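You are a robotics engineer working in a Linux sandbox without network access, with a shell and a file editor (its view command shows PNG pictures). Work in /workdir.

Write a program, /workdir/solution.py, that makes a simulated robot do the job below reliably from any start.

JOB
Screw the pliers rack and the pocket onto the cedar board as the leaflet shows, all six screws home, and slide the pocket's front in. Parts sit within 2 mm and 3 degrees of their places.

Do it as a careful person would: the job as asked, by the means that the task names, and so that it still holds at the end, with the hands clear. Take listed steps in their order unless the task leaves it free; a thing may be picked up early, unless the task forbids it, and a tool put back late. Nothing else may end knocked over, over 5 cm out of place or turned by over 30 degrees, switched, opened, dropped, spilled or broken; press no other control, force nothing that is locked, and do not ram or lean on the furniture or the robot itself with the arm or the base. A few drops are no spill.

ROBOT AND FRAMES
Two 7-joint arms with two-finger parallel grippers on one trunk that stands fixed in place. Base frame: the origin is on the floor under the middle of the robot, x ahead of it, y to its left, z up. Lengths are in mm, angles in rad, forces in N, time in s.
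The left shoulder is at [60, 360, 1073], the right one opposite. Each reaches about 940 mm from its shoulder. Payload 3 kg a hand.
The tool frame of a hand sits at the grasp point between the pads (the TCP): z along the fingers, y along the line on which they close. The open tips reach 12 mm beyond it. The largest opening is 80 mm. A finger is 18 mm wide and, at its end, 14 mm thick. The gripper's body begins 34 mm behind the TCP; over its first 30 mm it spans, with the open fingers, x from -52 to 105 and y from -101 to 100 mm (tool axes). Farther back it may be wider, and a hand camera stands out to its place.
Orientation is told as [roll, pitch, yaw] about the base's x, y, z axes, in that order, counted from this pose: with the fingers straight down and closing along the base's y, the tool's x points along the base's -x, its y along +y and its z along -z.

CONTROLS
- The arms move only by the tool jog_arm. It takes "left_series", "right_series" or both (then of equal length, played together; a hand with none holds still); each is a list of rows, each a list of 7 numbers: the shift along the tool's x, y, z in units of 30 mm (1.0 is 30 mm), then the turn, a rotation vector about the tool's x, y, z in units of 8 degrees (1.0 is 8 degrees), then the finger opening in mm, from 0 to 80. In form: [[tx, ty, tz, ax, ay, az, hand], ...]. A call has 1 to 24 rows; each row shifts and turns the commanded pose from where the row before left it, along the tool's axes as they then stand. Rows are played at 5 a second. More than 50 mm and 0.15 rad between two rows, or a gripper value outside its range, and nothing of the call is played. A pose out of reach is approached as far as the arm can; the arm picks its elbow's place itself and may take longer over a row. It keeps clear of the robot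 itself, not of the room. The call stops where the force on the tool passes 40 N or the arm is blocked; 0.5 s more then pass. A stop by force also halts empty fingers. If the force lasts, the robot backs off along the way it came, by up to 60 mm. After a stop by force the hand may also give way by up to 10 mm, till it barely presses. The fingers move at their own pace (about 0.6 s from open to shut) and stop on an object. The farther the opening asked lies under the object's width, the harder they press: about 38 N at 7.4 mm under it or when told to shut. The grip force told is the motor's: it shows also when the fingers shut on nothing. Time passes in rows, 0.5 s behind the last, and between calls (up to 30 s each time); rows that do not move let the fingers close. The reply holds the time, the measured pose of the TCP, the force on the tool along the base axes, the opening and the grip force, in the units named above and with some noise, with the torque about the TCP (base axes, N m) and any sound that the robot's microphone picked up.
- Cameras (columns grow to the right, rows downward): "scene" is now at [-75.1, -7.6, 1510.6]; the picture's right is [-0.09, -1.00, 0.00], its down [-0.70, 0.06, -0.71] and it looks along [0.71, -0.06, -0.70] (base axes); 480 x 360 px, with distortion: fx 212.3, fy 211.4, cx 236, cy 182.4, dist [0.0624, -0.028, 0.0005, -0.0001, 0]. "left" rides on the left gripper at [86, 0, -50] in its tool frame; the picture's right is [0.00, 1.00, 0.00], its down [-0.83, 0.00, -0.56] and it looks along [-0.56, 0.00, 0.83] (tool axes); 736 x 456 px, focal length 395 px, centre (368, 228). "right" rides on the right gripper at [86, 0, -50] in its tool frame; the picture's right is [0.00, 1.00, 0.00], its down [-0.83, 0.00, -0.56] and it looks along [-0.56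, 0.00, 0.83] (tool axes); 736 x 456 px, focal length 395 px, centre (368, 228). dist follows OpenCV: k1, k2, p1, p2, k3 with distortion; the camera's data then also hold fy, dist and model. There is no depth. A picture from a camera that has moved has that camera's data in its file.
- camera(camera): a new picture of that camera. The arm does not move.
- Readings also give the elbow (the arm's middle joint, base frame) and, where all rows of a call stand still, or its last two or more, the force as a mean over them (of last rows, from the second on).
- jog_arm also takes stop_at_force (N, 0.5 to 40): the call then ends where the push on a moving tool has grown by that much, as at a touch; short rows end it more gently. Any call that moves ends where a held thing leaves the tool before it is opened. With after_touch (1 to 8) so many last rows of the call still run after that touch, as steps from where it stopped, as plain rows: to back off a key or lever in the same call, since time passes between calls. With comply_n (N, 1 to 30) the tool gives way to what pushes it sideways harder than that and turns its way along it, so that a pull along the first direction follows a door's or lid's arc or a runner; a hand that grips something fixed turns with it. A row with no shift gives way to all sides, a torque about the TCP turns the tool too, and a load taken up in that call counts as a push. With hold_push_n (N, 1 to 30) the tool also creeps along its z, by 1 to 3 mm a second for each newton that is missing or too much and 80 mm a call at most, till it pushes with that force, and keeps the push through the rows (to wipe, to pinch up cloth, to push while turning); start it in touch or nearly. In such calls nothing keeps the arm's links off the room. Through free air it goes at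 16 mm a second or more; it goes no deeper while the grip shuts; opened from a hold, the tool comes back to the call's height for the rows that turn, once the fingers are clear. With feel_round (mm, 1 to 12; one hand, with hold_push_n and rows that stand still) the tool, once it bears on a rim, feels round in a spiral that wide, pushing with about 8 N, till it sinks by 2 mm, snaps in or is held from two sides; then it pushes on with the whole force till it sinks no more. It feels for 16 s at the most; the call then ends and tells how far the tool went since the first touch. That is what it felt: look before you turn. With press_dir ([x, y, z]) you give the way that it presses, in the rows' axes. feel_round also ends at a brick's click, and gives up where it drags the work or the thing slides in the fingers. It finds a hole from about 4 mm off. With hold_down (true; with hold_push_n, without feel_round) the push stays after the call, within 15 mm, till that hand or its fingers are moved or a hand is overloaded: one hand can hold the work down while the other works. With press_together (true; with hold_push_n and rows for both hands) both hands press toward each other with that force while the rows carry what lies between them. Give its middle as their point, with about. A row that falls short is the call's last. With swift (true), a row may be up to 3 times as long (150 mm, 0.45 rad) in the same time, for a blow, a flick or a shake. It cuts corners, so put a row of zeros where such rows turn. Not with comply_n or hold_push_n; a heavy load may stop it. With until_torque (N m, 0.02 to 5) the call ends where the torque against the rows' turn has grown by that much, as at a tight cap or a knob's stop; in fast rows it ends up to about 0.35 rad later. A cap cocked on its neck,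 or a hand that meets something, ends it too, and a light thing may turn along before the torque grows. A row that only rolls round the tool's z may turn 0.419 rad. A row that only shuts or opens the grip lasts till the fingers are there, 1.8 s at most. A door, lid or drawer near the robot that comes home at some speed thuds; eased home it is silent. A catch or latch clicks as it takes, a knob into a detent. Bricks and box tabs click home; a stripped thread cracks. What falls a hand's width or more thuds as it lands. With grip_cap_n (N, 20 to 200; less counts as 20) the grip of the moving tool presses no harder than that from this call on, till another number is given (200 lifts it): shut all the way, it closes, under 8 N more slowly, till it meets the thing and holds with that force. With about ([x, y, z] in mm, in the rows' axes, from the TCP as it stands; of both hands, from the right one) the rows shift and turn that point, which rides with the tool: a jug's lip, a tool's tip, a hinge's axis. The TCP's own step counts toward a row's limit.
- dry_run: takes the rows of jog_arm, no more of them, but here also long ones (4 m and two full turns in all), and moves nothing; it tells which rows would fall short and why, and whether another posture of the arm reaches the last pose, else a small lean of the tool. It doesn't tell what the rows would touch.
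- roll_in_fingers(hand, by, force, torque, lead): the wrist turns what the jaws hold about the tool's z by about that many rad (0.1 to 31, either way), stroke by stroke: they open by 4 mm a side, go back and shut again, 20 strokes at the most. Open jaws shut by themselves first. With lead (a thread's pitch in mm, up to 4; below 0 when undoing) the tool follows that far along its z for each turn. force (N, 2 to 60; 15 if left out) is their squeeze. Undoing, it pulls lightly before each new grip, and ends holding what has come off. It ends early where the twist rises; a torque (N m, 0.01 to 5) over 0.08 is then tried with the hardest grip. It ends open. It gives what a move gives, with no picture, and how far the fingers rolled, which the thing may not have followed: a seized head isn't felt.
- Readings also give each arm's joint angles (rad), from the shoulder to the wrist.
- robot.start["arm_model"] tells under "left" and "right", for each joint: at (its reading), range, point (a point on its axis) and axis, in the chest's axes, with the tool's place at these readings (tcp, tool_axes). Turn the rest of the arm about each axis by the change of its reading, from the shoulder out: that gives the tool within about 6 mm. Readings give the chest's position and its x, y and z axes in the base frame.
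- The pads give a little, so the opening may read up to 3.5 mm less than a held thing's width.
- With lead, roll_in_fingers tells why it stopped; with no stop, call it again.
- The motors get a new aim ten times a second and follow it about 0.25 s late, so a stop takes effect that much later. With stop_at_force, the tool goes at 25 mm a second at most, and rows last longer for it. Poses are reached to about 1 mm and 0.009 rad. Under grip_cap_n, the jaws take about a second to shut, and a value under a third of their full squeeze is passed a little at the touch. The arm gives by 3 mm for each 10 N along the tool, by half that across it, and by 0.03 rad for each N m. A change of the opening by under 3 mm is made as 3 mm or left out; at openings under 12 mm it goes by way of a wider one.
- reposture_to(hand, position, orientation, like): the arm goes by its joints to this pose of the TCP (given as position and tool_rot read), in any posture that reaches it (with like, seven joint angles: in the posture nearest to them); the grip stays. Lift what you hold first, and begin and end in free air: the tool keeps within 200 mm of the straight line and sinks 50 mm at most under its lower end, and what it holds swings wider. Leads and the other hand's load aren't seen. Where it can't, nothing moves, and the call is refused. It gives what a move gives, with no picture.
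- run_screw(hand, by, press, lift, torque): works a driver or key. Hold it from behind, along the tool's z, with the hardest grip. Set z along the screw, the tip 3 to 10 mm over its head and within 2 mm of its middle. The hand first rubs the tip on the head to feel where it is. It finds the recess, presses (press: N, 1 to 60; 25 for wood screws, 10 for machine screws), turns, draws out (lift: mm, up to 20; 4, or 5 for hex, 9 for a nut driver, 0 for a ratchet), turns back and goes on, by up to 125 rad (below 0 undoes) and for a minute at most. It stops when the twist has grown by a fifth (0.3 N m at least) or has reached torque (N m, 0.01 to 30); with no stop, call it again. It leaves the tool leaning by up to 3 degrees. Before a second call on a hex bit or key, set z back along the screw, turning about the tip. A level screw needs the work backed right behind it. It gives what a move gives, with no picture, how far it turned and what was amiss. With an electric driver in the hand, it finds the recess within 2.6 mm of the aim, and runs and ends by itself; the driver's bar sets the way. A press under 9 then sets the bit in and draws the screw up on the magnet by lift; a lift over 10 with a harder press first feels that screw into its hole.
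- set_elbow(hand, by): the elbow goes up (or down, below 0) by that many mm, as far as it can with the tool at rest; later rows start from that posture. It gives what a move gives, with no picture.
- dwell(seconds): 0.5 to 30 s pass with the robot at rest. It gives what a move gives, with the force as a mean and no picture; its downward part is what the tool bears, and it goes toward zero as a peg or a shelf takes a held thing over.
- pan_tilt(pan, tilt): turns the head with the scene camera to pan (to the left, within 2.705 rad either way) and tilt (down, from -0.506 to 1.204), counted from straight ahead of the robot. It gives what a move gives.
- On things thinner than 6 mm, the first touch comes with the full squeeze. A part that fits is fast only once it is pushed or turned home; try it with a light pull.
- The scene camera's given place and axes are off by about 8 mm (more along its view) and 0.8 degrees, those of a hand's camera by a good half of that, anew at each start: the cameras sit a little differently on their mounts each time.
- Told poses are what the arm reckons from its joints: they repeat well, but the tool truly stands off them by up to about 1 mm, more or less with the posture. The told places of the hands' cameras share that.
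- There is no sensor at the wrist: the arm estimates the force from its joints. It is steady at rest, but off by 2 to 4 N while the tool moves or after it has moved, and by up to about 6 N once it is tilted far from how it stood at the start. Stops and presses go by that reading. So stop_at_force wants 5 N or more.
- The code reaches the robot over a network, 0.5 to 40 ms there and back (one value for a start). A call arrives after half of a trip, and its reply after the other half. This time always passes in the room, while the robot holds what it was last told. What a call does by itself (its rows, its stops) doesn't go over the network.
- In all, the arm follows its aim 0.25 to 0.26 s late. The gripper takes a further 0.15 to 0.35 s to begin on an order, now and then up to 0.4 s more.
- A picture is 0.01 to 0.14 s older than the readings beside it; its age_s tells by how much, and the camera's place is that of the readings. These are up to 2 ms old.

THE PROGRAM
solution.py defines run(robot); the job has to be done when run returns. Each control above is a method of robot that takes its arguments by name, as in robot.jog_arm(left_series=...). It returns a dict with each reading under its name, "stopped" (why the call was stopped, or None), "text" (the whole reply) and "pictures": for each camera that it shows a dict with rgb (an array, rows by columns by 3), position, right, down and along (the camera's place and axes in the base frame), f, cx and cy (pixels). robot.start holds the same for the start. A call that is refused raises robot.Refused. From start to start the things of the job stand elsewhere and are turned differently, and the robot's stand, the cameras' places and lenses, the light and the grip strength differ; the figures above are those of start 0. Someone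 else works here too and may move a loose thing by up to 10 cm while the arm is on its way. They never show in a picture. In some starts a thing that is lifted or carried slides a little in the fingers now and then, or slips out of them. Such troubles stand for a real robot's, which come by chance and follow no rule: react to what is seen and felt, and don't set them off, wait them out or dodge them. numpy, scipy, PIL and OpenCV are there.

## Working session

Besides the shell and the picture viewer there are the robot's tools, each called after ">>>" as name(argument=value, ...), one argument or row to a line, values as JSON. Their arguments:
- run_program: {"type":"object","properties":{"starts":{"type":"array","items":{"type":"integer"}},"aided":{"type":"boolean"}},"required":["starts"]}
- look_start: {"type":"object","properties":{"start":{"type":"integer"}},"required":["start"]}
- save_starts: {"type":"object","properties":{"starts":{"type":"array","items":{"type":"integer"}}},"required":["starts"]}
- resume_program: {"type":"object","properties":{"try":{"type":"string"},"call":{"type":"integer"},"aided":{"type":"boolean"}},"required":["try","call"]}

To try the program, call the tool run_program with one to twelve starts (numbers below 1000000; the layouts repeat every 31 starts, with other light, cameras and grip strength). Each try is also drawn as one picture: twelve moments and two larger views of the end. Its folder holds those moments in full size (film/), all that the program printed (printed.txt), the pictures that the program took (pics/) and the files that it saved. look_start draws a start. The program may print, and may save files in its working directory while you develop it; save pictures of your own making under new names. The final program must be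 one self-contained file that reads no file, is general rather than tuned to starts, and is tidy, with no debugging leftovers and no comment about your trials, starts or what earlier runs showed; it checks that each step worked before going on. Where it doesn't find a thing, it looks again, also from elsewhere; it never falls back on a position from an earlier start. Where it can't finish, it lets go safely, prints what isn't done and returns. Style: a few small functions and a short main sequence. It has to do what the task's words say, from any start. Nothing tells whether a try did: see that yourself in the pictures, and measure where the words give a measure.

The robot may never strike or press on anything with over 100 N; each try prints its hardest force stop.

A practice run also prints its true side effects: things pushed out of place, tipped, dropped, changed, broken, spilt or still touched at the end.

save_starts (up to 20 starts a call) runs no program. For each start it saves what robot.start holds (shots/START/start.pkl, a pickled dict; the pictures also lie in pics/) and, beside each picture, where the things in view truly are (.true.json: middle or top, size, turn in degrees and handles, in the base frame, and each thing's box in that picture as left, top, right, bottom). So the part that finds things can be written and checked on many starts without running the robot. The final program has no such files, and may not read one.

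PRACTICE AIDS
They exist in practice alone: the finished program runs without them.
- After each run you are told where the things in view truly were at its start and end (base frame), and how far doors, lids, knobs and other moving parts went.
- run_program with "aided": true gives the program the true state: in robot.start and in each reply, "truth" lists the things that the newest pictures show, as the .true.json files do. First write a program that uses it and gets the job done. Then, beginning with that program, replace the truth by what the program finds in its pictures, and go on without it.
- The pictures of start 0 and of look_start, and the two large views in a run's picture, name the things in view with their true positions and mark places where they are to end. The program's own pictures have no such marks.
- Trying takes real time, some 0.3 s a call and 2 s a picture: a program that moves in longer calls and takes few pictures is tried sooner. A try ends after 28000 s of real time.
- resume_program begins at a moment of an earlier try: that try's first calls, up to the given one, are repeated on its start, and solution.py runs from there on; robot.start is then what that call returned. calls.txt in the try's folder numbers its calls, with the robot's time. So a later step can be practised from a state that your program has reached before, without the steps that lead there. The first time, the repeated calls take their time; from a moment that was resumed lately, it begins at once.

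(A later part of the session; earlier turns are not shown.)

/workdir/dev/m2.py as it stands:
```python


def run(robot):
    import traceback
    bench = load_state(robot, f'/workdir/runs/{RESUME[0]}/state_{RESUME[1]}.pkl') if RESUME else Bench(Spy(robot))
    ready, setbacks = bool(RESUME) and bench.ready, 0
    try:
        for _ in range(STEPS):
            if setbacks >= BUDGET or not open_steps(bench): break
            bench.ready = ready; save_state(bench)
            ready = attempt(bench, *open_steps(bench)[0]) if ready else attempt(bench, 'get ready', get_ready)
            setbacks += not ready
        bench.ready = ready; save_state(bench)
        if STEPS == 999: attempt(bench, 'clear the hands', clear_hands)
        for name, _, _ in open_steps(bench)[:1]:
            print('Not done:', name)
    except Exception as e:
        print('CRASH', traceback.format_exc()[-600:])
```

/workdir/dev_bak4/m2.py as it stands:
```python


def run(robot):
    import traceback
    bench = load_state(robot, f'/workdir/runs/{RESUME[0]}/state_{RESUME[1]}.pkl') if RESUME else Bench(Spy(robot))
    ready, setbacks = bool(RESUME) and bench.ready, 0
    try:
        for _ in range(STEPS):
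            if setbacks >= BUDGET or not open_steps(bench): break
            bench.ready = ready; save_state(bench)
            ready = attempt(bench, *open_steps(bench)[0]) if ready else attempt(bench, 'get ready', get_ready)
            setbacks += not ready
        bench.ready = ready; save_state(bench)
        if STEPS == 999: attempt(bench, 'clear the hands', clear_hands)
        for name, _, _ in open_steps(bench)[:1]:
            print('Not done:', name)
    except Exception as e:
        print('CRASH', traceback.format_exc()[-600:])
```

View /workdir/pics/m.png

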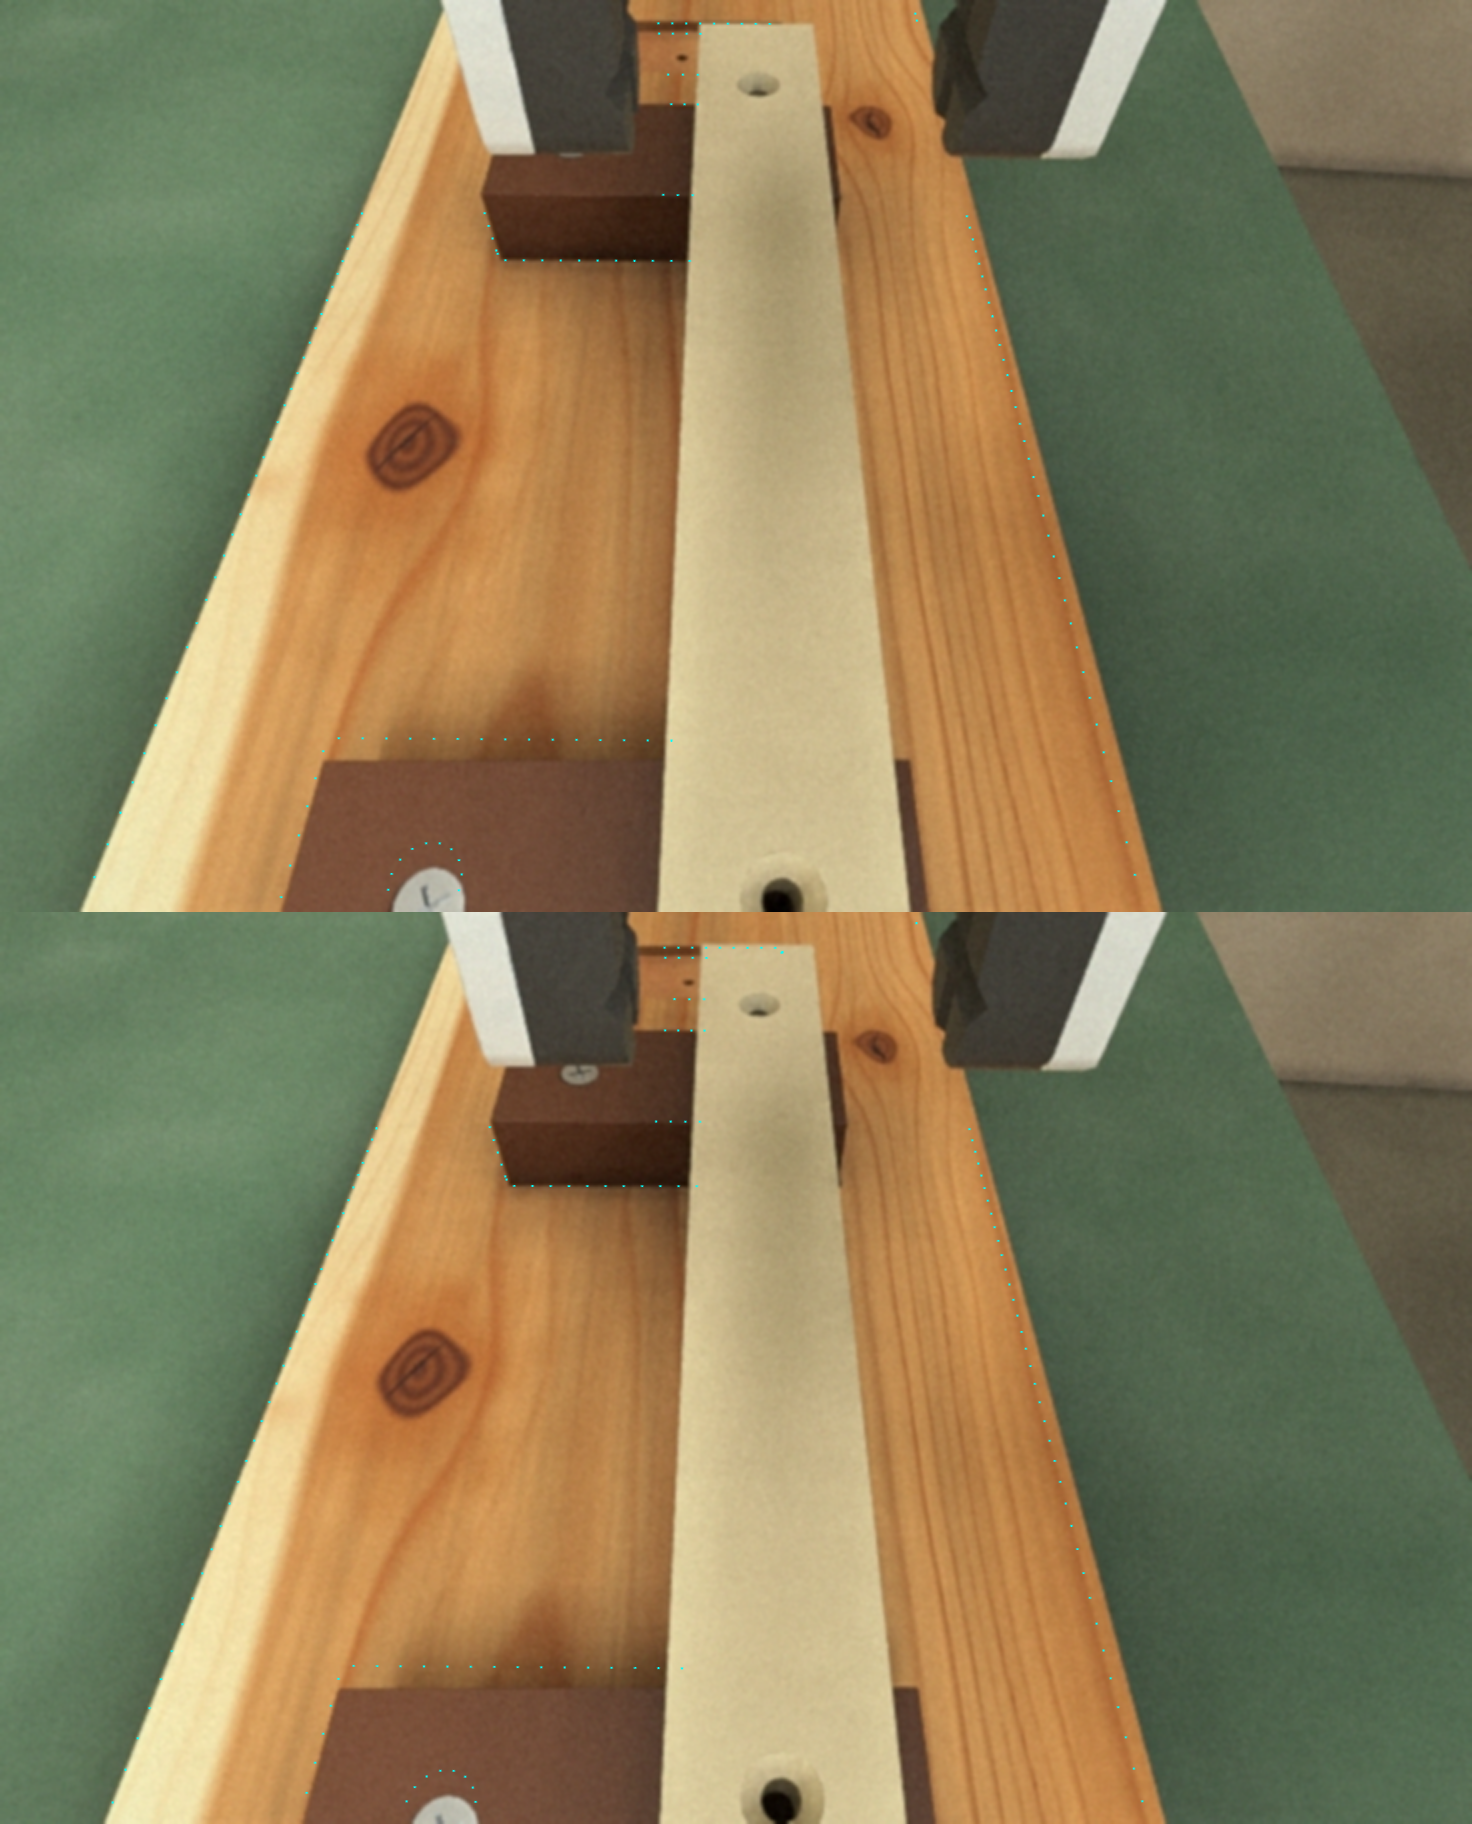

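```bash
cd /workdir/dev; wc -l p*.py dbg.py m2.py; cat p1.py
```

```text
  464 p1.py
  269 p1_old.py
  133 p2.py
  167 p3.py
  298 p4.py
  394 p5.py
   15 picks.py
   24 picks2.py
   55 dbg.py
   18 m2.py
 1837 total
"""Builds the holder board of the leaflet: pliers rack, pocket and the pocket's front.

Poses are 4x4 matrices in the base frame (mm, rad). A part's frame lies in the middle of its
underside with x along its length; the board's x runs from the rack to the pocket.
"""
import itertools

import cv2
import numpy as np
from numpy.linalg import inv, norm
from scipy.optimize import least_squares
from scipy.spatial import ConvexHull
from scipy.spatial.transform import Rotation

TABLE = 740.0
CARRY = TABLE + 88
DRIVER_GRIP = 196.0
QUARTER = np.pi / 2
UP = np.array([0.0, 0.0, 1.0])
DOWN = np.diag([-1.0, 1.0, -1.0, 1.0])


class Setback(Exception):
    """A step has not worked."""


def require(condition, complaint):
    if not condition:
        raise Setback(complaint)


# ---------------------------------------------------------------- poses

def frame(x=0.0, y=0.0, z=0.0, yaw=0.0, pitch=0.0, roll=0.0):
    pose = np.eye(4)
    pose[:3, :3] = Rotation.from_euler('xyz', [roll, pitch, yaw]).as_matrix()
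    pose[:3, 3] = x, y, z
    return pose


def hand_at(point, yaw=0.0, tilt=0.0):
    """Tool pose with the fingers down, turned by yaw and leaning forward by tilt."""
    return frame(*point, yaw, -tilt) @ DOWN


def apply(pose, points):
    return np.asarray(points, float) @ pose[:3, :3].T + pose[:3, 3]


def raised(pose, height):
    return frame(z=height) @ pose


def yaw_of(pose):
    return np.arctan2(-pose[0, 1], pose[1, 1])


def wrap(angle):
    return (angle + np.pi) % (2 * np.pi) - np.pi


def apart(a, b):
    """Distance and angle between two poses."""
    return norm(a[:3, 3] - b[:3, 3]), Rotation.from_matrix(a[:3, :3].T @ b[:3, :3]).magnitude()


# ---------------------------------------------------------------- shapes of the things

def box(length, width, top, x=0.0, y=0.0, bottom=0.0):
    return np.array([[x - length / 2, y - width / 2, bottom], [x + length / 2, y + width / 2, top]])


def corners(solid):
    return np.array(list(itertools.product(*solid.T)))


def outline(solid):
    return [(a, b) for a, b in itertools.combinations(corners(solid), 2) if (a != b).sum() == 1]


def circle(x, z, radius):
    points = [(x + radius * np.cos(a), radius * np.sin(a), z) for a in np.linspace(0, 2 * np.pi, 17)]
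    return list(zip(points, points[1:]))


class Shape:
    """A thing's edges as points with directions, the boxes it fills, and the tint of its upper face."""

    def __init__(self, name, solids, lines, tint=None, spacing=3.0, face=None, mark=None):
        self.name, self.solids, self.tint, self.mark = name, solids, tint, mark
        self.bounds = np.array([np.min(solids, axis=(0, 1)), np.max(solids, axis=(0, 1))])
        self.size, self.pivot = self.bounds[1] - self.bounds[0], self.bounds.mean(0)
        self.face = self.bounds[1, 2] if face is None else face
        points, directions = [], []
        for a, b in np.array(lines, float):
            count = max(1, int(norm(b - a) / spacing))
            points += [a + (b - a) * (i + 0.5) / count for i in range(count)]
            directions += [(b - a) / norm(b - a)] * count
        self.points, self.directions = np.array(points), np.array(directions)


def plain_shape(name, solid, tint, holes=()):
    rims = [line for x in holes for line in circle(x, solid[1, 2], 4.2)]
    return Shape(name, [solid], outline(solid) + rims, tint, mark=Shape(name, [solid], rims) if holes else None)


def board_shape():
    recesses = [box(33, 73, 19, x, bottom=16) for x in (-145, -5)]
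    recesses += [box(27, 57, 19, x, bottom=16) for x in (66, 146)]
    solids = [box(360, 140, 16)]
    for low, high in recesses:
        x, width = (low[0] + high[0]) / 2, high[0] - low[0]
        solids += [box(width + 8, 4, 19, x, y) for y in (low[1] - 2, high[1] + 2)]
        solids += [box(4, 2 * high[1], 19, side) for side in (low[0] - 2, high[0] + 2)]
    solids += [box(360, 30, 19, y=y) for y in (-55, 55)] + [box(16, 140, 19, x) for x in (-172, 172)]
    lines = [line for solid in [box(360, 140, 19)] + recesses for line in outline(solid)]
    return Shape('board', solids, lines, REDWOOD, spacing=4.0)


def block_shape():
    """The groove runs along the side toward -y."""
    body, groove = box(56, 26, 20), box(56, 6.3, 15.8, y=-9.85, bottom=9.2)
    solids = [box(56, 26, 9.2), box(56, 26, 20, bottom=15.8), box(56, 19.7, 20, y=3.15)]
    notch = [(a, b) for a, b in outline(groove) if a[1] > -12 or a[2] == b[2]]
    lips = Shape('groove', [body], [((-24, -13, z), (24, -13, z)) for z in (9.2, 15.8)])
    return Shape('grooved block', solids, outline(body) + notch + circle(0, 20, 4.2), REDWOOD, 2.0, mark=lips)


def front_shape():
    plate, lip = box(56, 65, 5, x=-5), box(10, 65, 20, x=28)
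    return Shape('pocket front', [plate, lip], outline(plate) + outline(lip), PALE, face=5)


def driver_shape():
    """The electric driver from its tip up: the outline that the holding hand sees, the red bar toward -x."""
    lines = [((-16.5, y, 120), (-16.5, y, 214)) for y in (-20.65, 20.65)] + [((-19.05, -14, 112.85), (-19.05, 14, 112.85))]
    lines += [((-29.75, y, 106), (-20, y, 106)) for y in (-4, 4)] + [((-29.75, -2.5, 96.55), (-29.75, 2.5, 96.55))] * 7
    driver = Shape('driver', [box(37, 37, 220, bottom=114), box(14, 8, 106, x=-22, bottom=98)], lines, spacing=2.0)
    driver.pivot = np.array([0, 0, 210])
    return driver


# Tints against the table's colour, as logarithms: red over green, green over blue, and red alone.
REDWOOD, WALNUT, PALE, TAN = (0.53, 0.27, 0.75), (0.57, 0.04, 0.15), (0.23, -0.04, 0.85), (0.39, 0.15, 0.65)
STEEL, GREEN = (0.26, -0.09, 0.3), (0, 0, -0.1)

BOARD, BLOCK, FRONT, DRIVER = board_shape(), block_shape(), front_shape(), driver_shape()
SPACER = plain_shape('spacer', box(72, 32, 20), WALNUT, holes=[20])
BAR = plain_shape('pliers bar', box(186, 24, 14), PALE, holes=[-70, 70])
STAND = plain_shape('screw stand', box(90, 60, 28), TAN)
HOLDER = plain_shape('tool block', box(190, 70, 70), TAN, holes=[-42, 42])
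PILOTS = np.array([[-145, 20, 16], [-5, 20, 16], [66, 0, 16], [146, 0, 16]], float)
NOWHERE = frame(-5000)


class Thing:
    """A thing of the job. It rides on its carrier (the board, a hand) if it has one."""

    def __init__(self, shape, pose=NOWHERE):
        self.shape, self.last_seen, self.known = shape, None, shape not in (SPACER, BLOCK)
        self.started, self.screwed = [], []
        self.put(pose)

    def put(self, pose, carrier=None):
        self.carrier, self.local = carrier, pose if carrier is None else inv(carrier.pose) @ pose

    def lose(self):
        """Forgets where it is and which way round it lies."""
        self.last_seen, self.known = self.middle, self.shape not in (SPACER, BLOCK)
        self.put(NOWHERE)

    @property
    def pose(self):
        return self.local if self.carrier is None else self.carrier.pose @ self.local

    @property
    def middle(self):
        return apply(self.pose, self.shape.bounds.mean(0))

    @property
    def points(self):
        return apply(self.pose, self.shape.points)

    @property
    def top(self):
        return self.points[:, 2].max()

    def distance(self, points):
        """How far these points lie outside its footprint (below 0 inside)."""
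        low, high = self.shape.bounds[:, :2]
        local = apply(inv(self.pose), points)[..., :2]
        beyond = np.maximum(low - local, local - high)
        return norm(beyond.clip(0), axis=-1) + beyond.max(-1).clip(None, 0)

    def gap(self, other):
        return min(self.distance(other.points).min(), other.distance(self.points).min())


# ---------------------------------------------------------------- pictures

def nominal_mount():
    mount, lean = np.eye(4), np.arctan2(0.5613, 0.8277)
    mount[:3] = [[0, -np.cos(lean), -np.sin(lean), 86], [1, 0, 0, 0], [0, -np.sin(lean), np.cos(lean), -50]]
    return mount


def told_turn(picture):
    """The tool's orientation that goes with the camera axes told in a picture."""
    axes = np.column_stack([picture[key] for key in ('right', 'down', 'along')])
    return Rotation.from_matrix(axes @ nominal_mount()[:3, :3].T).as_matrix()


def table_colour(picture):
    """The colour of the green table top in a picture that shows much of it."""
    rgb = cv2.blur(np.asarray(picture['rgb'], np.float32), (5, 5)) + 6
    redness = np.log(rgb[..., 0] / rgb[..., 1])
    return np.median(rgb[redness < np.percentile(redness, 10) + 0.06], axis=0)


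class View:
    """A picture of a hand's camera. The fingers and the known things hide parts of it."""

    def __init__(self, picture, arm, things):
        self.arm, self.tool, self.things, self.focal = arm, arm.pose, things, picture['f']
        self.centre = np.array([picture['cx'], picture['cy']]) - 0.5
        self.image = cv2.GaussianBlur(np.asarray(picture['rgb'], np.float32), (0, 0), 0.7)
        self.fingers = [box(24, 34, 14, y=side * (arm.opening / 2 + 15), bottom=-40) for side in (-1, 1)]

    @property
    def camera(self):
        return self.tool @ self.arm.mount

    def project(self, points):
        local = apply(inv(self.camera), points)
        return self.centre + self.focal * local[..., :2] / np.maximum(local[..., 2:], 1.0)

    def on_plane(self, pixels, height):
        """The points at that height which these pixels show."""
        flat = (np.asarray(pixels, float) - self.centre) / self.focal
        rays = np.concatenate([flat, np.ones_like(flat[..., :1])], -1) @ self.camera[:3, :3].T
        return self.camera[:3, 3] + rays * (height - self.camera[2, 3]) / np.minimum(rays[..., 2:], -0.05)

    def sample(self, pixels):
        pixels = pixels.astype(np.float32)
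        return cv2.remap(self.image, pixels[..., 0], pixels[..., 1], cv2.INTER_LINEAR, borderMode=cv2.BORDER_REPLICATE)

    def likeness(self, points, tint):
        """How well the colours at a grid of points agree with a tint (0 to 1)."""
        rgb = self.sample(self.project(points))
        logs = np.log((rgb + 6) / self.arm.table_colour)
        misfit = np.dstack([-np.diff(logs), logs[..., 0]]) - tint
        overexposed = (rgb[..., [0, 1, 0]] > 240) & (misfit < 0)
        return np.exp(-((misfit / np.where(overexposed, 3, 1) / [0.14, 0.18, 0.6]) ** 2).sum(-1))

    def pieces(self, thing):
        """The thing and what is mounted on it: their poses in its frame and their shapes."""
        return [(np.eye(4), thing.shape)] + [(part.local, part.shape) for part in self.things if part.carrier is thing]

    def shows(self, points, thing=None, place=None):
        """Which points lie in the picture with nothing in front of them, with that thing taken to be at place."""
        pixels = self.project(points)
        seen = np.all((pixels > 4) & (pixels < np.array(self.image.shape[1::-1]) - 5), axis=-1)
        others = [(other.pose, other.shape.solids) for other in self.things
                  if thing is None or thing not in (other, other.carrier)]
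        own = [(place @ local, shape.solids) for local, shape in self.pieces(thing)] if thing else []
        for pose, solids in [(self.tool, self.fingers), *others, *own]:
            eye = apply(inv(pose), self.camera[:3, 3])
            rays = apply(inv(pose), points) - eye + 1e-9
            for low, high in solids:
                a, b = (low + 0.2 - eye) / rays, (high - 0.2 - eye) / rays
                seen &= np.minimum(a, b).max(-1).clip(0) > np.minimum(np.maximum(a, b).min(-1), 1)
        return seen


def grid(pose, half, step):
    """Points of the plane z = 0 of pose, in rows along its x."""
    x, y = np.meshgrid(*[step * np.arange(-(h // step), h // step + 1) for h in np.broadcast_to(half, 2)], indexing='ij')
    return apply(pose, np.dstack([x, y, 0 * x]))


def edge_profiles(view, thing, pose, free, reach, mark=None):
    """For each visible edge point: the contrast along its normal, and how a change of pose shifts it."""
    shape, pieces = thing.shape, [(np.eye(4), mark)] if mark else view.pieces(thing)
    points = np.vstack([apply(local, piece.points) for local, piece in pieces])
    directions = np.vstack([piece.directions @ local[:3, :3].T for local, piece in pieces])
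    seen = view.shows(apply(pose, points), thing, pose)
    require(seen.sum() >= 10, f'the {shape.name} is not in view')
    points = points[seen]
    pixels = view.project(apply(pose, points))
    along = view.project(apply(pose, points + 0.5 * directions[seen])) - pixels
    normals = along[:, ::-1] * [-1, 1] / (norm(along, axis=1, keepdims=True) + 1e-9)
    units = {name: 1.0 if name in 'xyz' else 2 / shape.size.max() for name in free}
    pivot = frame(*shape.pivot)

    def changed(change):
        return pose @ pivot @ frame(**{n: c * units[n] for n, c in zip(free, change)}) @ inv(pivot)

    shifts = np.stack([((view.project(apply(changed(0.1 * e), points)) - pixels) * normals).sum(1) / 0.1
                       for e in np.eye(len(free))], axis=1)
    span = int(2 * min(np.abs(shifts).sum(1).max() * reach, 150)) + 10
    line = pixels[:, None] + normals[:, None] * (np.arange(-span, span + 1) / 2)[:, None]
    colour = sum(view.sample(line + side * normals[:, None, ::-1] * [-1, 1]) for side in (-1, 0, 1)) / 3
    slope = norm(colour[:, 2:] - colour[:, :-2], axis=2)
    return slope / (norm(colour[:, span], axis=1, keepdims=True) + 60), shifts, changed


def search_pose(view, thing, pose, free, reach):
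    """The pose, within reach (mm), at which the most edges of the thing meet contrast."""
    contrast, shifts, changed = edge_profiles(view, thing, pose, free, reach)
    count = int(np.clip(reach * np.abs(shifts).max() / 1.5, 3, 12))
    width = max(1.0, reach * np.abs(shifts).max() / count)
    merit = cv2.dilate(contrast / (contrast + 0.04), np.ones((1, 2 * int(width / 1.5) + 1)))
    merit = cv2.GaussianBlur(merit, (0, 1), width)
    changes = np.array(list(itertools.product(np.linspace(-reach, reach, 2 * count + 1), repeat=len(free))), np.float32)
    some = np.arange(0, len(shifts), 1 + len(shifts) // 220)
    columns = (2 * changes @ shifts[some].T.astype(np.float32) + merit.shape[1] / 2).astype(np.int32)
    return changed(changes[merit[some, columns.clip(0, merit.shape[1] - 1)].sum(1).argmax()])


def refine_pose(view, thing, pose, free, window):
    """One least-squares step onto the nearest edges; also gives the share of edge points that met one."""
    contrast, shifts, changed = edge_profiles(view, thing, pose, free, 0)
    offsets = (np.arange(contrast.shape[1]) - contrast.shape[1] // 2) / 2
    left, mid, right = contrast[:, :-2], contrast[:, 1:-1], contrast[:, 2:]
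    peaks = (mid >= left) & (mid > right) & (np.abs(offsets[1:-1]) <= window)
    best = (mid * peaks / (1 + (offsets[1:-1] / window) ** 2)).argmax(1)
    left, mid, right, peaks = (a[np.arange(len(best)), best] for a in (left, mid, right, peaks))
    gaps = offsets[1:-1][best] + peaks * (right - left) / 4 / (2 * mid - left - right + 1e-9)
    trust, change = peaks * mid / (mid + 0.04), np.zeros(len(free))
    for _ in range(6):
        weights = trust / (1 + ((gaps - shifts @ change) / (window / 3)) ** 2)
        change = np.linalg.solve((shifts.T * weights) @ shifts + 0.3 * np.eye(len(free)), shifts.T @ (weights * gaps))
    return changed(change), np.mean(peaks & (mid > 0.018) & (np.abs(gaps - shifts @ change) < 1.0))


FLAT = ('x', 'y', 'yaw')
ANYHOW = ('x', 'y', 'z', 'yaw', 'pitch', 'roll')


def fit(view, thing, reach=4.0, free=FLAT, fine=None, start=None):
    """Lays the thing's edges onto the picture. Gives the pose and the match (0 to 1)."""
    pose = thing.pose if start is None else start
    try:
        while reach > 1.0:
            pose = search_pose(view, thing, pose, free, reach)
            reach /= 3.5
        for window in (3.0, 2.0, 1.5):
            pose, match = refine_pose(view, thing, pose, fine or free, window)
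    except Setback:
        return pose, 0.0
    return pose, match


def face_of(shape, pose):
    """A grid of points on the upper face of a thing at that pose."""
    return grid(pose @ frame(z=shape.face), 0.4 * shape.size[:2], shape.size[1] / 8)


def share_shown(view, thing, pose):
    return view.shows(face_of(thing.shape, pose), thing, pose).mean()


def tint_match(view, thing, pose):
    """How well the visible upper face of the thing, at that pose, has its tint."""
    points = face_of(thing.shape, pose)
    seen = view.shows(points, thing, pose)
    return view.likeness(points, thing.shape.tint)[seen].mean() if seen.any() else 0.0


def confirm(view, thing, reach=6.0):
    """Corrects the thing's pose by the view; False if the view does not show it there."""
    if thing.shape is BOARD:
        pose, match = fit(view, thing, reach, fine=('z', *FLAT), start=raised(thing.pose, TABLE - thing.pose[2, 3]))
    else:
        pose, match = fit(view, thing, reach)
    tint = tint_match(view, thing, pose)
    log('confirm', thing.shape.name, desc(pose)[:4], np.round([*apart(pose, thing.pose), match, tint], 2))
    if match < 0.45 or match + tint < 0.9:
        return False
    thing.put(pose, thing.carrier)
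    return True


def expect(view, thing, reach=6.0):
    """As confirm, but a thing that is not there counts as lost."""
    if not confirm(view, thing, reach):
        thing.lose()
        raise Setback(f'the {thing.shape.name} is not where it was seen')


def mark_contrast(view, thing, pose):
    """How clearly the part's hole or groove shows where that pose would have it."""
    try:
        contrast = edge_profiles(view, thing, pose, FLAT, 0, thing.shape.mark)[0]
    except Setback:
        return 0.0
    middle = contrast.shape[1] // 2
    return contrast[:, middle - 3:middle + 4].max(1).mean()


def patches(view, shape, table):
    """Poses on the table at which a patch has the shape's tint and size, the best first."""
    step = max(2.5, shape.size[1] / 12)
    points = grid(frame(760, view.tool[1, 3], TABLE + shape.face), (260, 480), step)
    likeness = view.likeness(points, shape.tint) * view.shows(points) * (table.margin(points) > -20)
    spread = grid(np.eye(4), norm(shape.size[:2]) / 2 + 5 * step, step)
    yaws, scores = np.linspace(-np.pi, 0, 36, endpoint=False), []
    for yaw in yaws:
        distance = Thing(shape, frame(yaw=yaw)).distance(spread) / step
        inside, around = (0.5 - distance).clip(0, 1), (distance > 1) & (distance < 4)
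        scores.append(cv2.filter2D(likeness, -1, inside / inside.sum() - around / around.sum(),
                                   borderType=cv2.BORDER_CONSTANT))
    score, turn = np.max(scores, axis=0), np.argmax(scores, axis=0)
    peaks = np.argwhere((score > 0.25) & (score == cv2.dilate(score, np.ones((11, 11)))))
    return [(score[i, j], frame(*points[i, j, :2], TABLE, yaws[turn[i, j]]))
            for i, j in sorted(peaks, key=lambda peak: -score[tuple(peak)])[:4]]


def sightings(view, thing, table):
    """Poses at which the view shows such a thing on the table, each with its merit."""
    found = []
    for score, pose in patches(view, thing.shape, table):
        turns = range(4) if thing.shape is FRONT else (0, 2)
        pose, match = max((fit(view, thing, 10, start=pose @ frame(yaw=QUARTER * k)) for k in turns), key=lambda f: f[1])
        if match > 0.45 and score + match > 1.05 and tint_match(view, thing, pose) > 0.3:
            found.append((score + match, pose))
    return found


class Table:
    """The part of the table top that has been seen."""

    def __init__(self):
        self.seen, self.edges = np.empty((0, 2)), None

    def extend(self, view):
        points = grid(frame(750, 0, TABLE), (350, 800), 8)
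        green = (view.likeness(points, GREEN) > 0.35) & view.shows(points)
        green = cv2.morphologyEx(green.astype(np.uint8), cv2.MORPH_OPEN, np.ones((4, 4)))
        _, labels, stats, _ = cv2.connectedComponentsWithStats(green)
        require(len(stats) > 1, 'the table is not in view')
        hull = ConvexHull(np.vstack([self.seen, points[labels == 1 + stats[1:, cv2.CC_STAT_AREA].argmax(), :2]]))
        self.seen, self.edges = hull.points[hull.vertices], hull.equations

    def margin(self, points):
        """How far these points lie inside its edges."""
        return -(np.asarray(points)[..., :2] @ self.edges[:, :2].T + self.edges[:, 2]).max(-1)


def pilot_pixel(view, board, pose, hole):
    """Where the picture shows that pilot hole, a dark dot, of a board near that pose; None if it does not."""
    points = grid(pose @ frame(*hole), 7, 0.2)
    if not view.shows(points[::70, ::70] + 4 * UP, board, pose).all():
        return None
    red = view.sample(view.project(points))[..., 0]
    smooth = cv2.GaussianBlur(np.log(red + 10), (0, 0), 5)
    xx, yy, xy = (cv2.Sobel(smooth, -1, *order)[14:-14, 14:-14] for order in ((2, 0), (0, 2), (1, 1)))
    hollow = (xx + yy) / 2 - np.hypot((xx - yy) / 2, xy)
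    if hollow.max() < 0.006:
        return None
    i, j = np.unravel_index(hollow.argmax(), hollow.shape)
    patch, places = red[i:i + 29, j:j + 29], points[i:i + 29, j:j + 29]
    weights = (0.85 * np.median(patch) - patch).clip(1e-6) * (norm(places - places[14, 14], axis=-1) < 2.8)
    return view.project(np.average(places.reshape(-1, 3), axis=0, weights=weights.ravel()))
```

```bash
cd /workdir/dev; cat p2.py p3.py
```

```text
# ---------------------------------------------------------------- arms

class Arm:
    """An arm with its gripper and hand camera."""

    def __init__(self, robot, side):
        self.robot, self.side, self.sign = robot, side, 1 if side == 'left' else -1
        self.shoulder = np.array([60.0, 360.0 * self.sign, 1073.0])
        self.rest = hand_at((560, 450 * self.sign, 1080))
        self.grip, self.mount, self.calibrated = 80.0, nominal_mount(), False
        self.note(robot.start)
        self.easy_joints = list(self.joints)
        self.table_colour = table_colour(robot.start['pictures'][side])

    def note(self, reply):
        roll, pitch, yaw = reply[f'{self.side}_tool_rot']
        self.pose = frame(*reply[f'{self.side}_position'], yaw, pitch, roll) @ DOWN
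        self.opening, self.squeeze, self.joints = (reply[f'{self.side}_{key}'] for key in ('opening', 'finger_force', 'joint angles'))
        return reply

    @property
    def height(self):
        return self.pose[2, 3]

    def holds(self, thing):
        return self.squeeze > 10 and abs(self.opening - thing.width + 0.5) < 3.5

    def bearing(self, point):
        return np.arctan2(*(point[:2] - self.shoulder[:2])[::-1])

    def twist(self, pose):
        """The hand's yaw against the arm's direction, as the wrist has to wind it."""
        middle = -0.79 * self.sign
        return middle + wrap(yaw_of(pose) - self.bearing(pose[:3, 3]) - middle)

    def slack(self, pose):
        """How far (mm) the pose lies within the arm's reach."""
        wrist = apply(pose, [0, 0, -207]) - self.shoulder
        wound = abs(self.twist(pose) + 0.79 * self.sign)
        return min(715 - np.hypot(norm(wrist[:2]) - 88, wrist[2]), 200 * (2.7 - wound))

    def way(self, start, goal, count):
        """Poses from start to goal, the wrist turning the way round that it can."""
        ends = [[*pose[:3, 3], self.twist(pose) + self.bearing(pose[:3, 3]),
                 *Rotation.from_matrix((pose @ DOWN)[:3, :3]).as_euler('xyz')[1::-1]] for pose in (start, goal)]
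        return [frame(*numbers) @ DOWN for numbers in np.linspace(*ends, count + 1)[1:]]

    def steps(self, start, goal, pace):
        angle = sum(apart(a, b)[1] for a, b in itertools.pairwise([start, *self.way(start, goal, 4)]))
        return 1 + int(max(apart(start, goal)[0] / pace, angle / min(0.13, pace / 100)))

    def rows(self, poses):
        changes = [inv(a) @ b for a, b in itertools.pairwise([self.pose, *poses])]
        return [[*(change[:3, 3] / 30).tolist(), *(Rotation.from_matrix(change[:3, :3]).as_rotvec(True) / 8).tolist(),
                 float(self.grip)] for change in changes]

    def jog(self, rows, **options):
        """Plays rows; gives why they were stopped, if they were."""
        for first in range(0, len(rows), 24):
            reply = self.note(self.robot.jog_arm(**{f'{self.side}_series': rows[first:first + 24]}, **options))
            if reply['stopped']:
                return reply['stopped']
        return None

    def probe(self, *goals, pace=40.0, **options):
        """Goes through these poses, pace mm a row, and comes to rest; gives why it was stopped, if it was."""
        poses = [self.pose]
        for goal in goals:
            poses += self.way(poses[-1], goal, self.steps(poses[-1], goal, pace))
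        return self.jog(self.rows(poses[1:] + poses[-1:]), **options)

    def move(self, *goals, **options):
        require(not self.probe(*goals, **options), f'the {self.side} hand has met something')

    def travel(self, goal, height, pace=40.0):
        """Goes to a pose at no less than that height on the way."""
        over = [raised(pose, max(0, height - pose[2, 3])) for pose in (self.pose, goal)]
        self.move(*over, goal, pace=pace)
        if apart(self.pose, goal)[0] > 3:
            self.move(goal)
        require(apart(self.pose, goal)[0] < 6, f'the {self.side} hand does not get to its place')

    def settle(self, goal, points, within):
        """Comes to a pose until these points (tool frame) lie that near their places, seen from above."""
        aim = goal
        for _ in range(8):
            self.move(raised(aim, 4), aim, pace=12 if aim is goal else 4)
            misses = apply(goal, points) - apply(self.pose, points)
            log('   settle', misses.mean(0).round(2), np.ptp(misses[:, :2], axis=0).max().round(2))
            if norm(misses[:, :2], axis=1).max() < within:
                return
            askew = np.ptp(misses[:, :2], axis=0).max() > 1.5 * within
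            aim = self.way(goal, self.pose, 3)[0] if askew else frame(*0.7 * misses.mean(0)) @ self.pose
            within += 0.03
        require(np.abs(misses).max() < 2.5, f'the {self.side} hand does not settle at its place')

    @property
    def wound_up(self):
        return abs(self.joints[0]) > 1.6 or abs(self.joints[2]) > 0.9

    def retire(self):
        """Takes the hand aside and, if the elbow has wandered, gives the arm an easy posture again."""
        if apart(self.pose, self.rest)[0] > 10:
            self.travel(self.rest, self.height if self.height > TABLE + 260 else TABLE + 130)
        if self.wound_up:
            self.note(self.robot.reposture_to(hand=self.side, position=self.rest[:3, 3].tolist(),
                                              orientation=[0, 0, 0], like=self.easy_joints))

        self.grip = opening
        self.jog(self.rows([self.pose] * (3 + int(abs(opening - self.opening) / 25))))

    def press(self, force, rows=3, **options):
        """Pushes straight down with that force."""
        down = (-self.pose[2, :3]).tolist()
        return self.jog(self.rows([self.pose] * rows), hold_push_n=force, press_dir=down, **options)

    def look(self, things):
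        picture = self.robot.camera(camera=self.side)['pictures'][self.side]
        self.pose = self.pose.copy()
        self.pose[:3, :3] = told_turn(picture)
        return View(picture, self, things)

    def sight(self, target, distance, yaw, tilt=0.0):
        """A pose in reach from which the camera looks at target."""
        for more, lean in itertools.product((0, 50, 100, 200), np.arange(tilt, tilt + 0.5, 0.05)):
            pose = hand_at((0, 0, 0), yaw, lean)
            pose[:3, 3] = target - apply(pose @ self.mount, [0, 0, distance + more])
            if self.slack(pose) > 8 and pose[2, 3] > TABLE + 75:
                return pose
        raise Setback(f'the {self.side} camera cannot be brought to look there')


# ---------------------------------------------------------------- finding the things

PARTS = [BAR, FRONT, SPACER, SPACER, BLOCK, BLOCK]
OUTLOOKS = [(500, 220, 1100), (540, 340, 1060), (560, 140, 1080), (420, 260, 1140)]


class Bench:
    """The robot's two arms and what is known of the table and the things on it."""

    def __init__(self, robot):
        self.robot, self.table, self.outlooks = robot, Table(), itertools.cycle(OUTLOOKS)
        self.arms = self.left, self.right = Arm(robot, 'left'), Arm(robot, 'right')
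        self.things = [Thing(shape) for shape in (BOARD, HOLDER, STAND, *PARTS)]
        self.board, self.holder, self.stand = self.things[:3]

    def all(self, shape):
        return [thing for thing in self.things if thing.shape is shape]

    def loose(self):
        return [thing for thing in self.things if thing.shape in PARTS and thing.carrier is None]

    def held(self, arm):
        return next((thing for thing in self.things if thing.carrier is arm), None)

    def use(self, arm):
        """Gets the other arm out of this one's way."""
        (self.left if arm is self.right else self.right).retire()
        if arm.wound_up:
            arm.retire()
        return arm

    def lost(self):
        return [thing for thing in self.things if thing.local is NOWHERE]

    def part_at(self, *places):
        """The part that is mounted at one of these places of the board, if there is one."""
        return next((part for part in self.things for place in places
                     if part.carrier is self.board and apart(part.local, place)[0] < 5), None)


def move_both(bench, ways, pace=40.0, **options):
    """Takes both hands through their poses in step."""
    poses = [[arm.pose] for arm in bench.arms]
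    for goals in zip(*ways):
        count = max(arm.steps(way[-1], goal, pace) for arm, way, goal in zip(bench.arms, poses, goals))
        for arm, way, goal in zip(bench.arms, poses, goals):
            way += arm.way(way[-1], goal, count)
    series = {f'{arm.side}_series': arm.rows(way[1:] + way[-1:]) for arm, way in zip(bench.arms, poses)}
    for first in range(0, len(poses[0]), 24):
        reply = bench.robot.jog_arm(**{name: rows[first:first + 24] for name, rows in series.items()}, **options)
        for arm in bench.arms:
            arm.note(reply)
        require(not reply['stopped'], f'the hands were stopped: {reply["stopped"]}')


def find_lost(bench, views):
    """Gives the lost things the places where these views show them."""
    for shape in dict.fromkeys(thing.shape for thing in bench.lost()):
        lost = [thing for thing in bench.lost() if thing.shape is shape]
        found = [sighting for view in views for sighting in sightings(view, lost[0], bench.table)]
        for _, pose in sorted(found, key=lambda sighting: -sighting[0]):
            if lost and all(Thing(shape, pose).gap(other) > -6 for other in bench.things if other.carrier is None):
                lost.pop().put(pose)
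                log('found', shape.name, desc(pose)[:4], round(_, 2))


def look_at(bench, point, distance, yaw):
    """A view of that point by the left camera."""
    arm = bench.use(bench.left)
    arm.travel(arm.sight(point, distance, yaw), CARRY + 40)
    return arm.look(bench.things)


def search_near(bench, part):
    """Looks for a dropped part by its edges alone, since it may lie on wood of its own colour."""
    x, y, _ = part.last_seen
    target = np.array([x, y, TABLE + 20])
    views = [look_at(bench, target, 250, bench.left.bearing(target) + turn) for turn in (-0.5, 0.5)]
    levels = {TABLE} | {round(thing.top) for thing in bench.things if thing.distance(target) < 70 and thing.top < TABLE + 55}
    yaws = np.arange(0, 2 * np.pi if part.shape is FRONT else np.pi, 0.32)
    places = grid(frame(x, y), 48, 16).reshape(-1, 3)
    fits = [fit(views[0], part, 11, start=frame(*place + level * UP, yaw))
            for place, level, yaw in itertools.product(places, levels, yaws)]
    twins = [thing for thing in bench.all(part.shape) if thing is not part]
    best = 1.15
    for pose, _ in sorted(fits, key=lambda found: -found[1] * share_shown(views[0], part, found[0]))[:25]:
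        for view in views * 2:
            pose = fit(view, part, 2, fine=ANYHOW, start=pose)[0]
        merit = sum(fit(view, part, 0, start=pose)[1] * share_shown(view, part, pose) for view in views)
        log('near', desc(pose), round(_, 2), round(merit, 2))
        if merit > best and all(twin.distance(pose[:3, 3]) > 0 for twin in twins):
            best = merit
            part.put(pose)


def survey(bench):
    """Checks the places of the known things and finds the others, from one outlook after another."""
    unchecked = [thing for thing in bench.things if thing.carrier is None and thing not in bench.lost()]
    for x, y, z in itertools.islice(bench.outlooks, len(OUTLOOKS)):
        move_both(bench, [[hand_at((x, y * arm.sign, z))] for arm in bench.arms])
        views = [arm.look(bench.things) for arm in bench.arms]
        for view in views:
            bench.table.extend(view)
        for thing in list(unchecked):
            facing = [view for view in views if share_shown(view, thing, thing.pose) > 0.65]
            if facing:
                unchecked.remove(thing)
                if not any(confirm(view, thing, 10) for view in sorted(facing, key=lambda v: apart(v.tool, thing.pose))):
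                    thing.lose()
        find_lost(bench, views)
        if not bench.lost():
            return
    for part in bench.lost():
        if part.shape in PARTS and part.last_seen is not None:
            search_near(bench, part)
    require(not bench.lost(), 'not found: ' + ', '.join(thing.shape.name for thing in bench.lost()))


def pilots_seen(view, board):
    """The board's pilot holes that the view shows, with their pixels, allowing for a camera that sits far off its place."""
    starts = [frame(*shift * view.camera[:3, 2]) @ board.pose for shift in range(-24, 25, 8)]
    pose, match = max((fit(view, board, 14, fine=ANYHOW, start=start) for start in starts), key=lambda found: found[1])
    dots = [(view, hole, pilot_pixel(view, board, pose, hole)) for hole in PILOTS if match > 0.5]
    return [dot for dot in dots if dot[2] is not None]


def calibrate(bench, arm):
    """Works out how the hand's camera sits on its mount, from several looks at the pilot holes."""
    board, arm.mount = bench.board, nominal_mount()
    start = raised(board.pose, TABLE - board.pose[2, 3])
    target = apply(start, [-55 if bench.use(arm) is bench.left else 50, 10, 16])
    ahead, dots = (arm.bearing(target) + yaw_of(start) + QUARTER) / 2, []
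    for turn, distance, tilt in [(0, 340, -0.3), (0.8, 270, 0), (0, 270, 0.25), (-0.8, 270, 0), (0, 210, -0.2)]:
        arm.travel(arm.sight(target, distance, ahead + turn, tilt), 0)
        dots += pilots_seen(arm.look(bench.things), board)
    require(len(dots) >= 10, 'the pilot holes of the board are not seen')

    def misses(numbers):
        arm.mount = nominal_mount() @ frame(*numbers[:3], *numbers[3:6] / 200)
        board.put(start @ frame(*numbers[6:9], numbers[9] / 200))
        seen = [(view.on_plane(pixel, board.pose[2, 3] + hole[2]) - apply(board.pose, hole))[:2]
                for view, hole, pixel in dots]
        return np.concatenate([np.arcsinh(4 * np.ravel(seen)) / 4, 0.02 * numbers[:6], 0.2 * numbers[8:9]])

    result = least_squares(misses, np.zeros(10))
    log('calib', arm.side, len(dots), result.x.round(2).tolist(), np.percentile(np.abs(result.fun[:-7]), [50, 90, 100]).round(2))
    require(np.percentile(np.abs(misses(result.x)), 80) < 0.4, f'the looks of the {arm.side} camera do not agree')
    board.put(raised(board.pose, TABLE - board.pose[2, 3]))
    arm.calibrated = True


def inspect(bench, part):
    """Looks at a spacer or block from both sides to tell which way round it lies."""
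    arm, views = bench.use(bench.left), []
    along = wrap(2 * (yaw_of(part.pose) - arm.bearing(part.middle))) / 2 + arm.bearing(part.middle)
    for turn in (-0.7, 0.7) if part.shape is BLOCK else (0,):
        arm.travel(arm.sight(part.middle, 190, along + turn, 0.15 if turn else -0.2), TABLE + 90)
        views.append(arm.look(bench.things))
        expect(views[-1], part, 12)
    poses = [part.pose, part.pose @ frame(yaw=np.pi)]
    marks = [max(mark_contrast(view, part, pose) for view in views) for pose in poses]
    log('marks', part.shape.name, np.round(marks, 3))
    require(max(marks) > 1.5 * min(marks), f'it is not clear which way round a {part.shape.name} lies')
    part.put(poses[np.argmax(marks)])
    part.known = True
```

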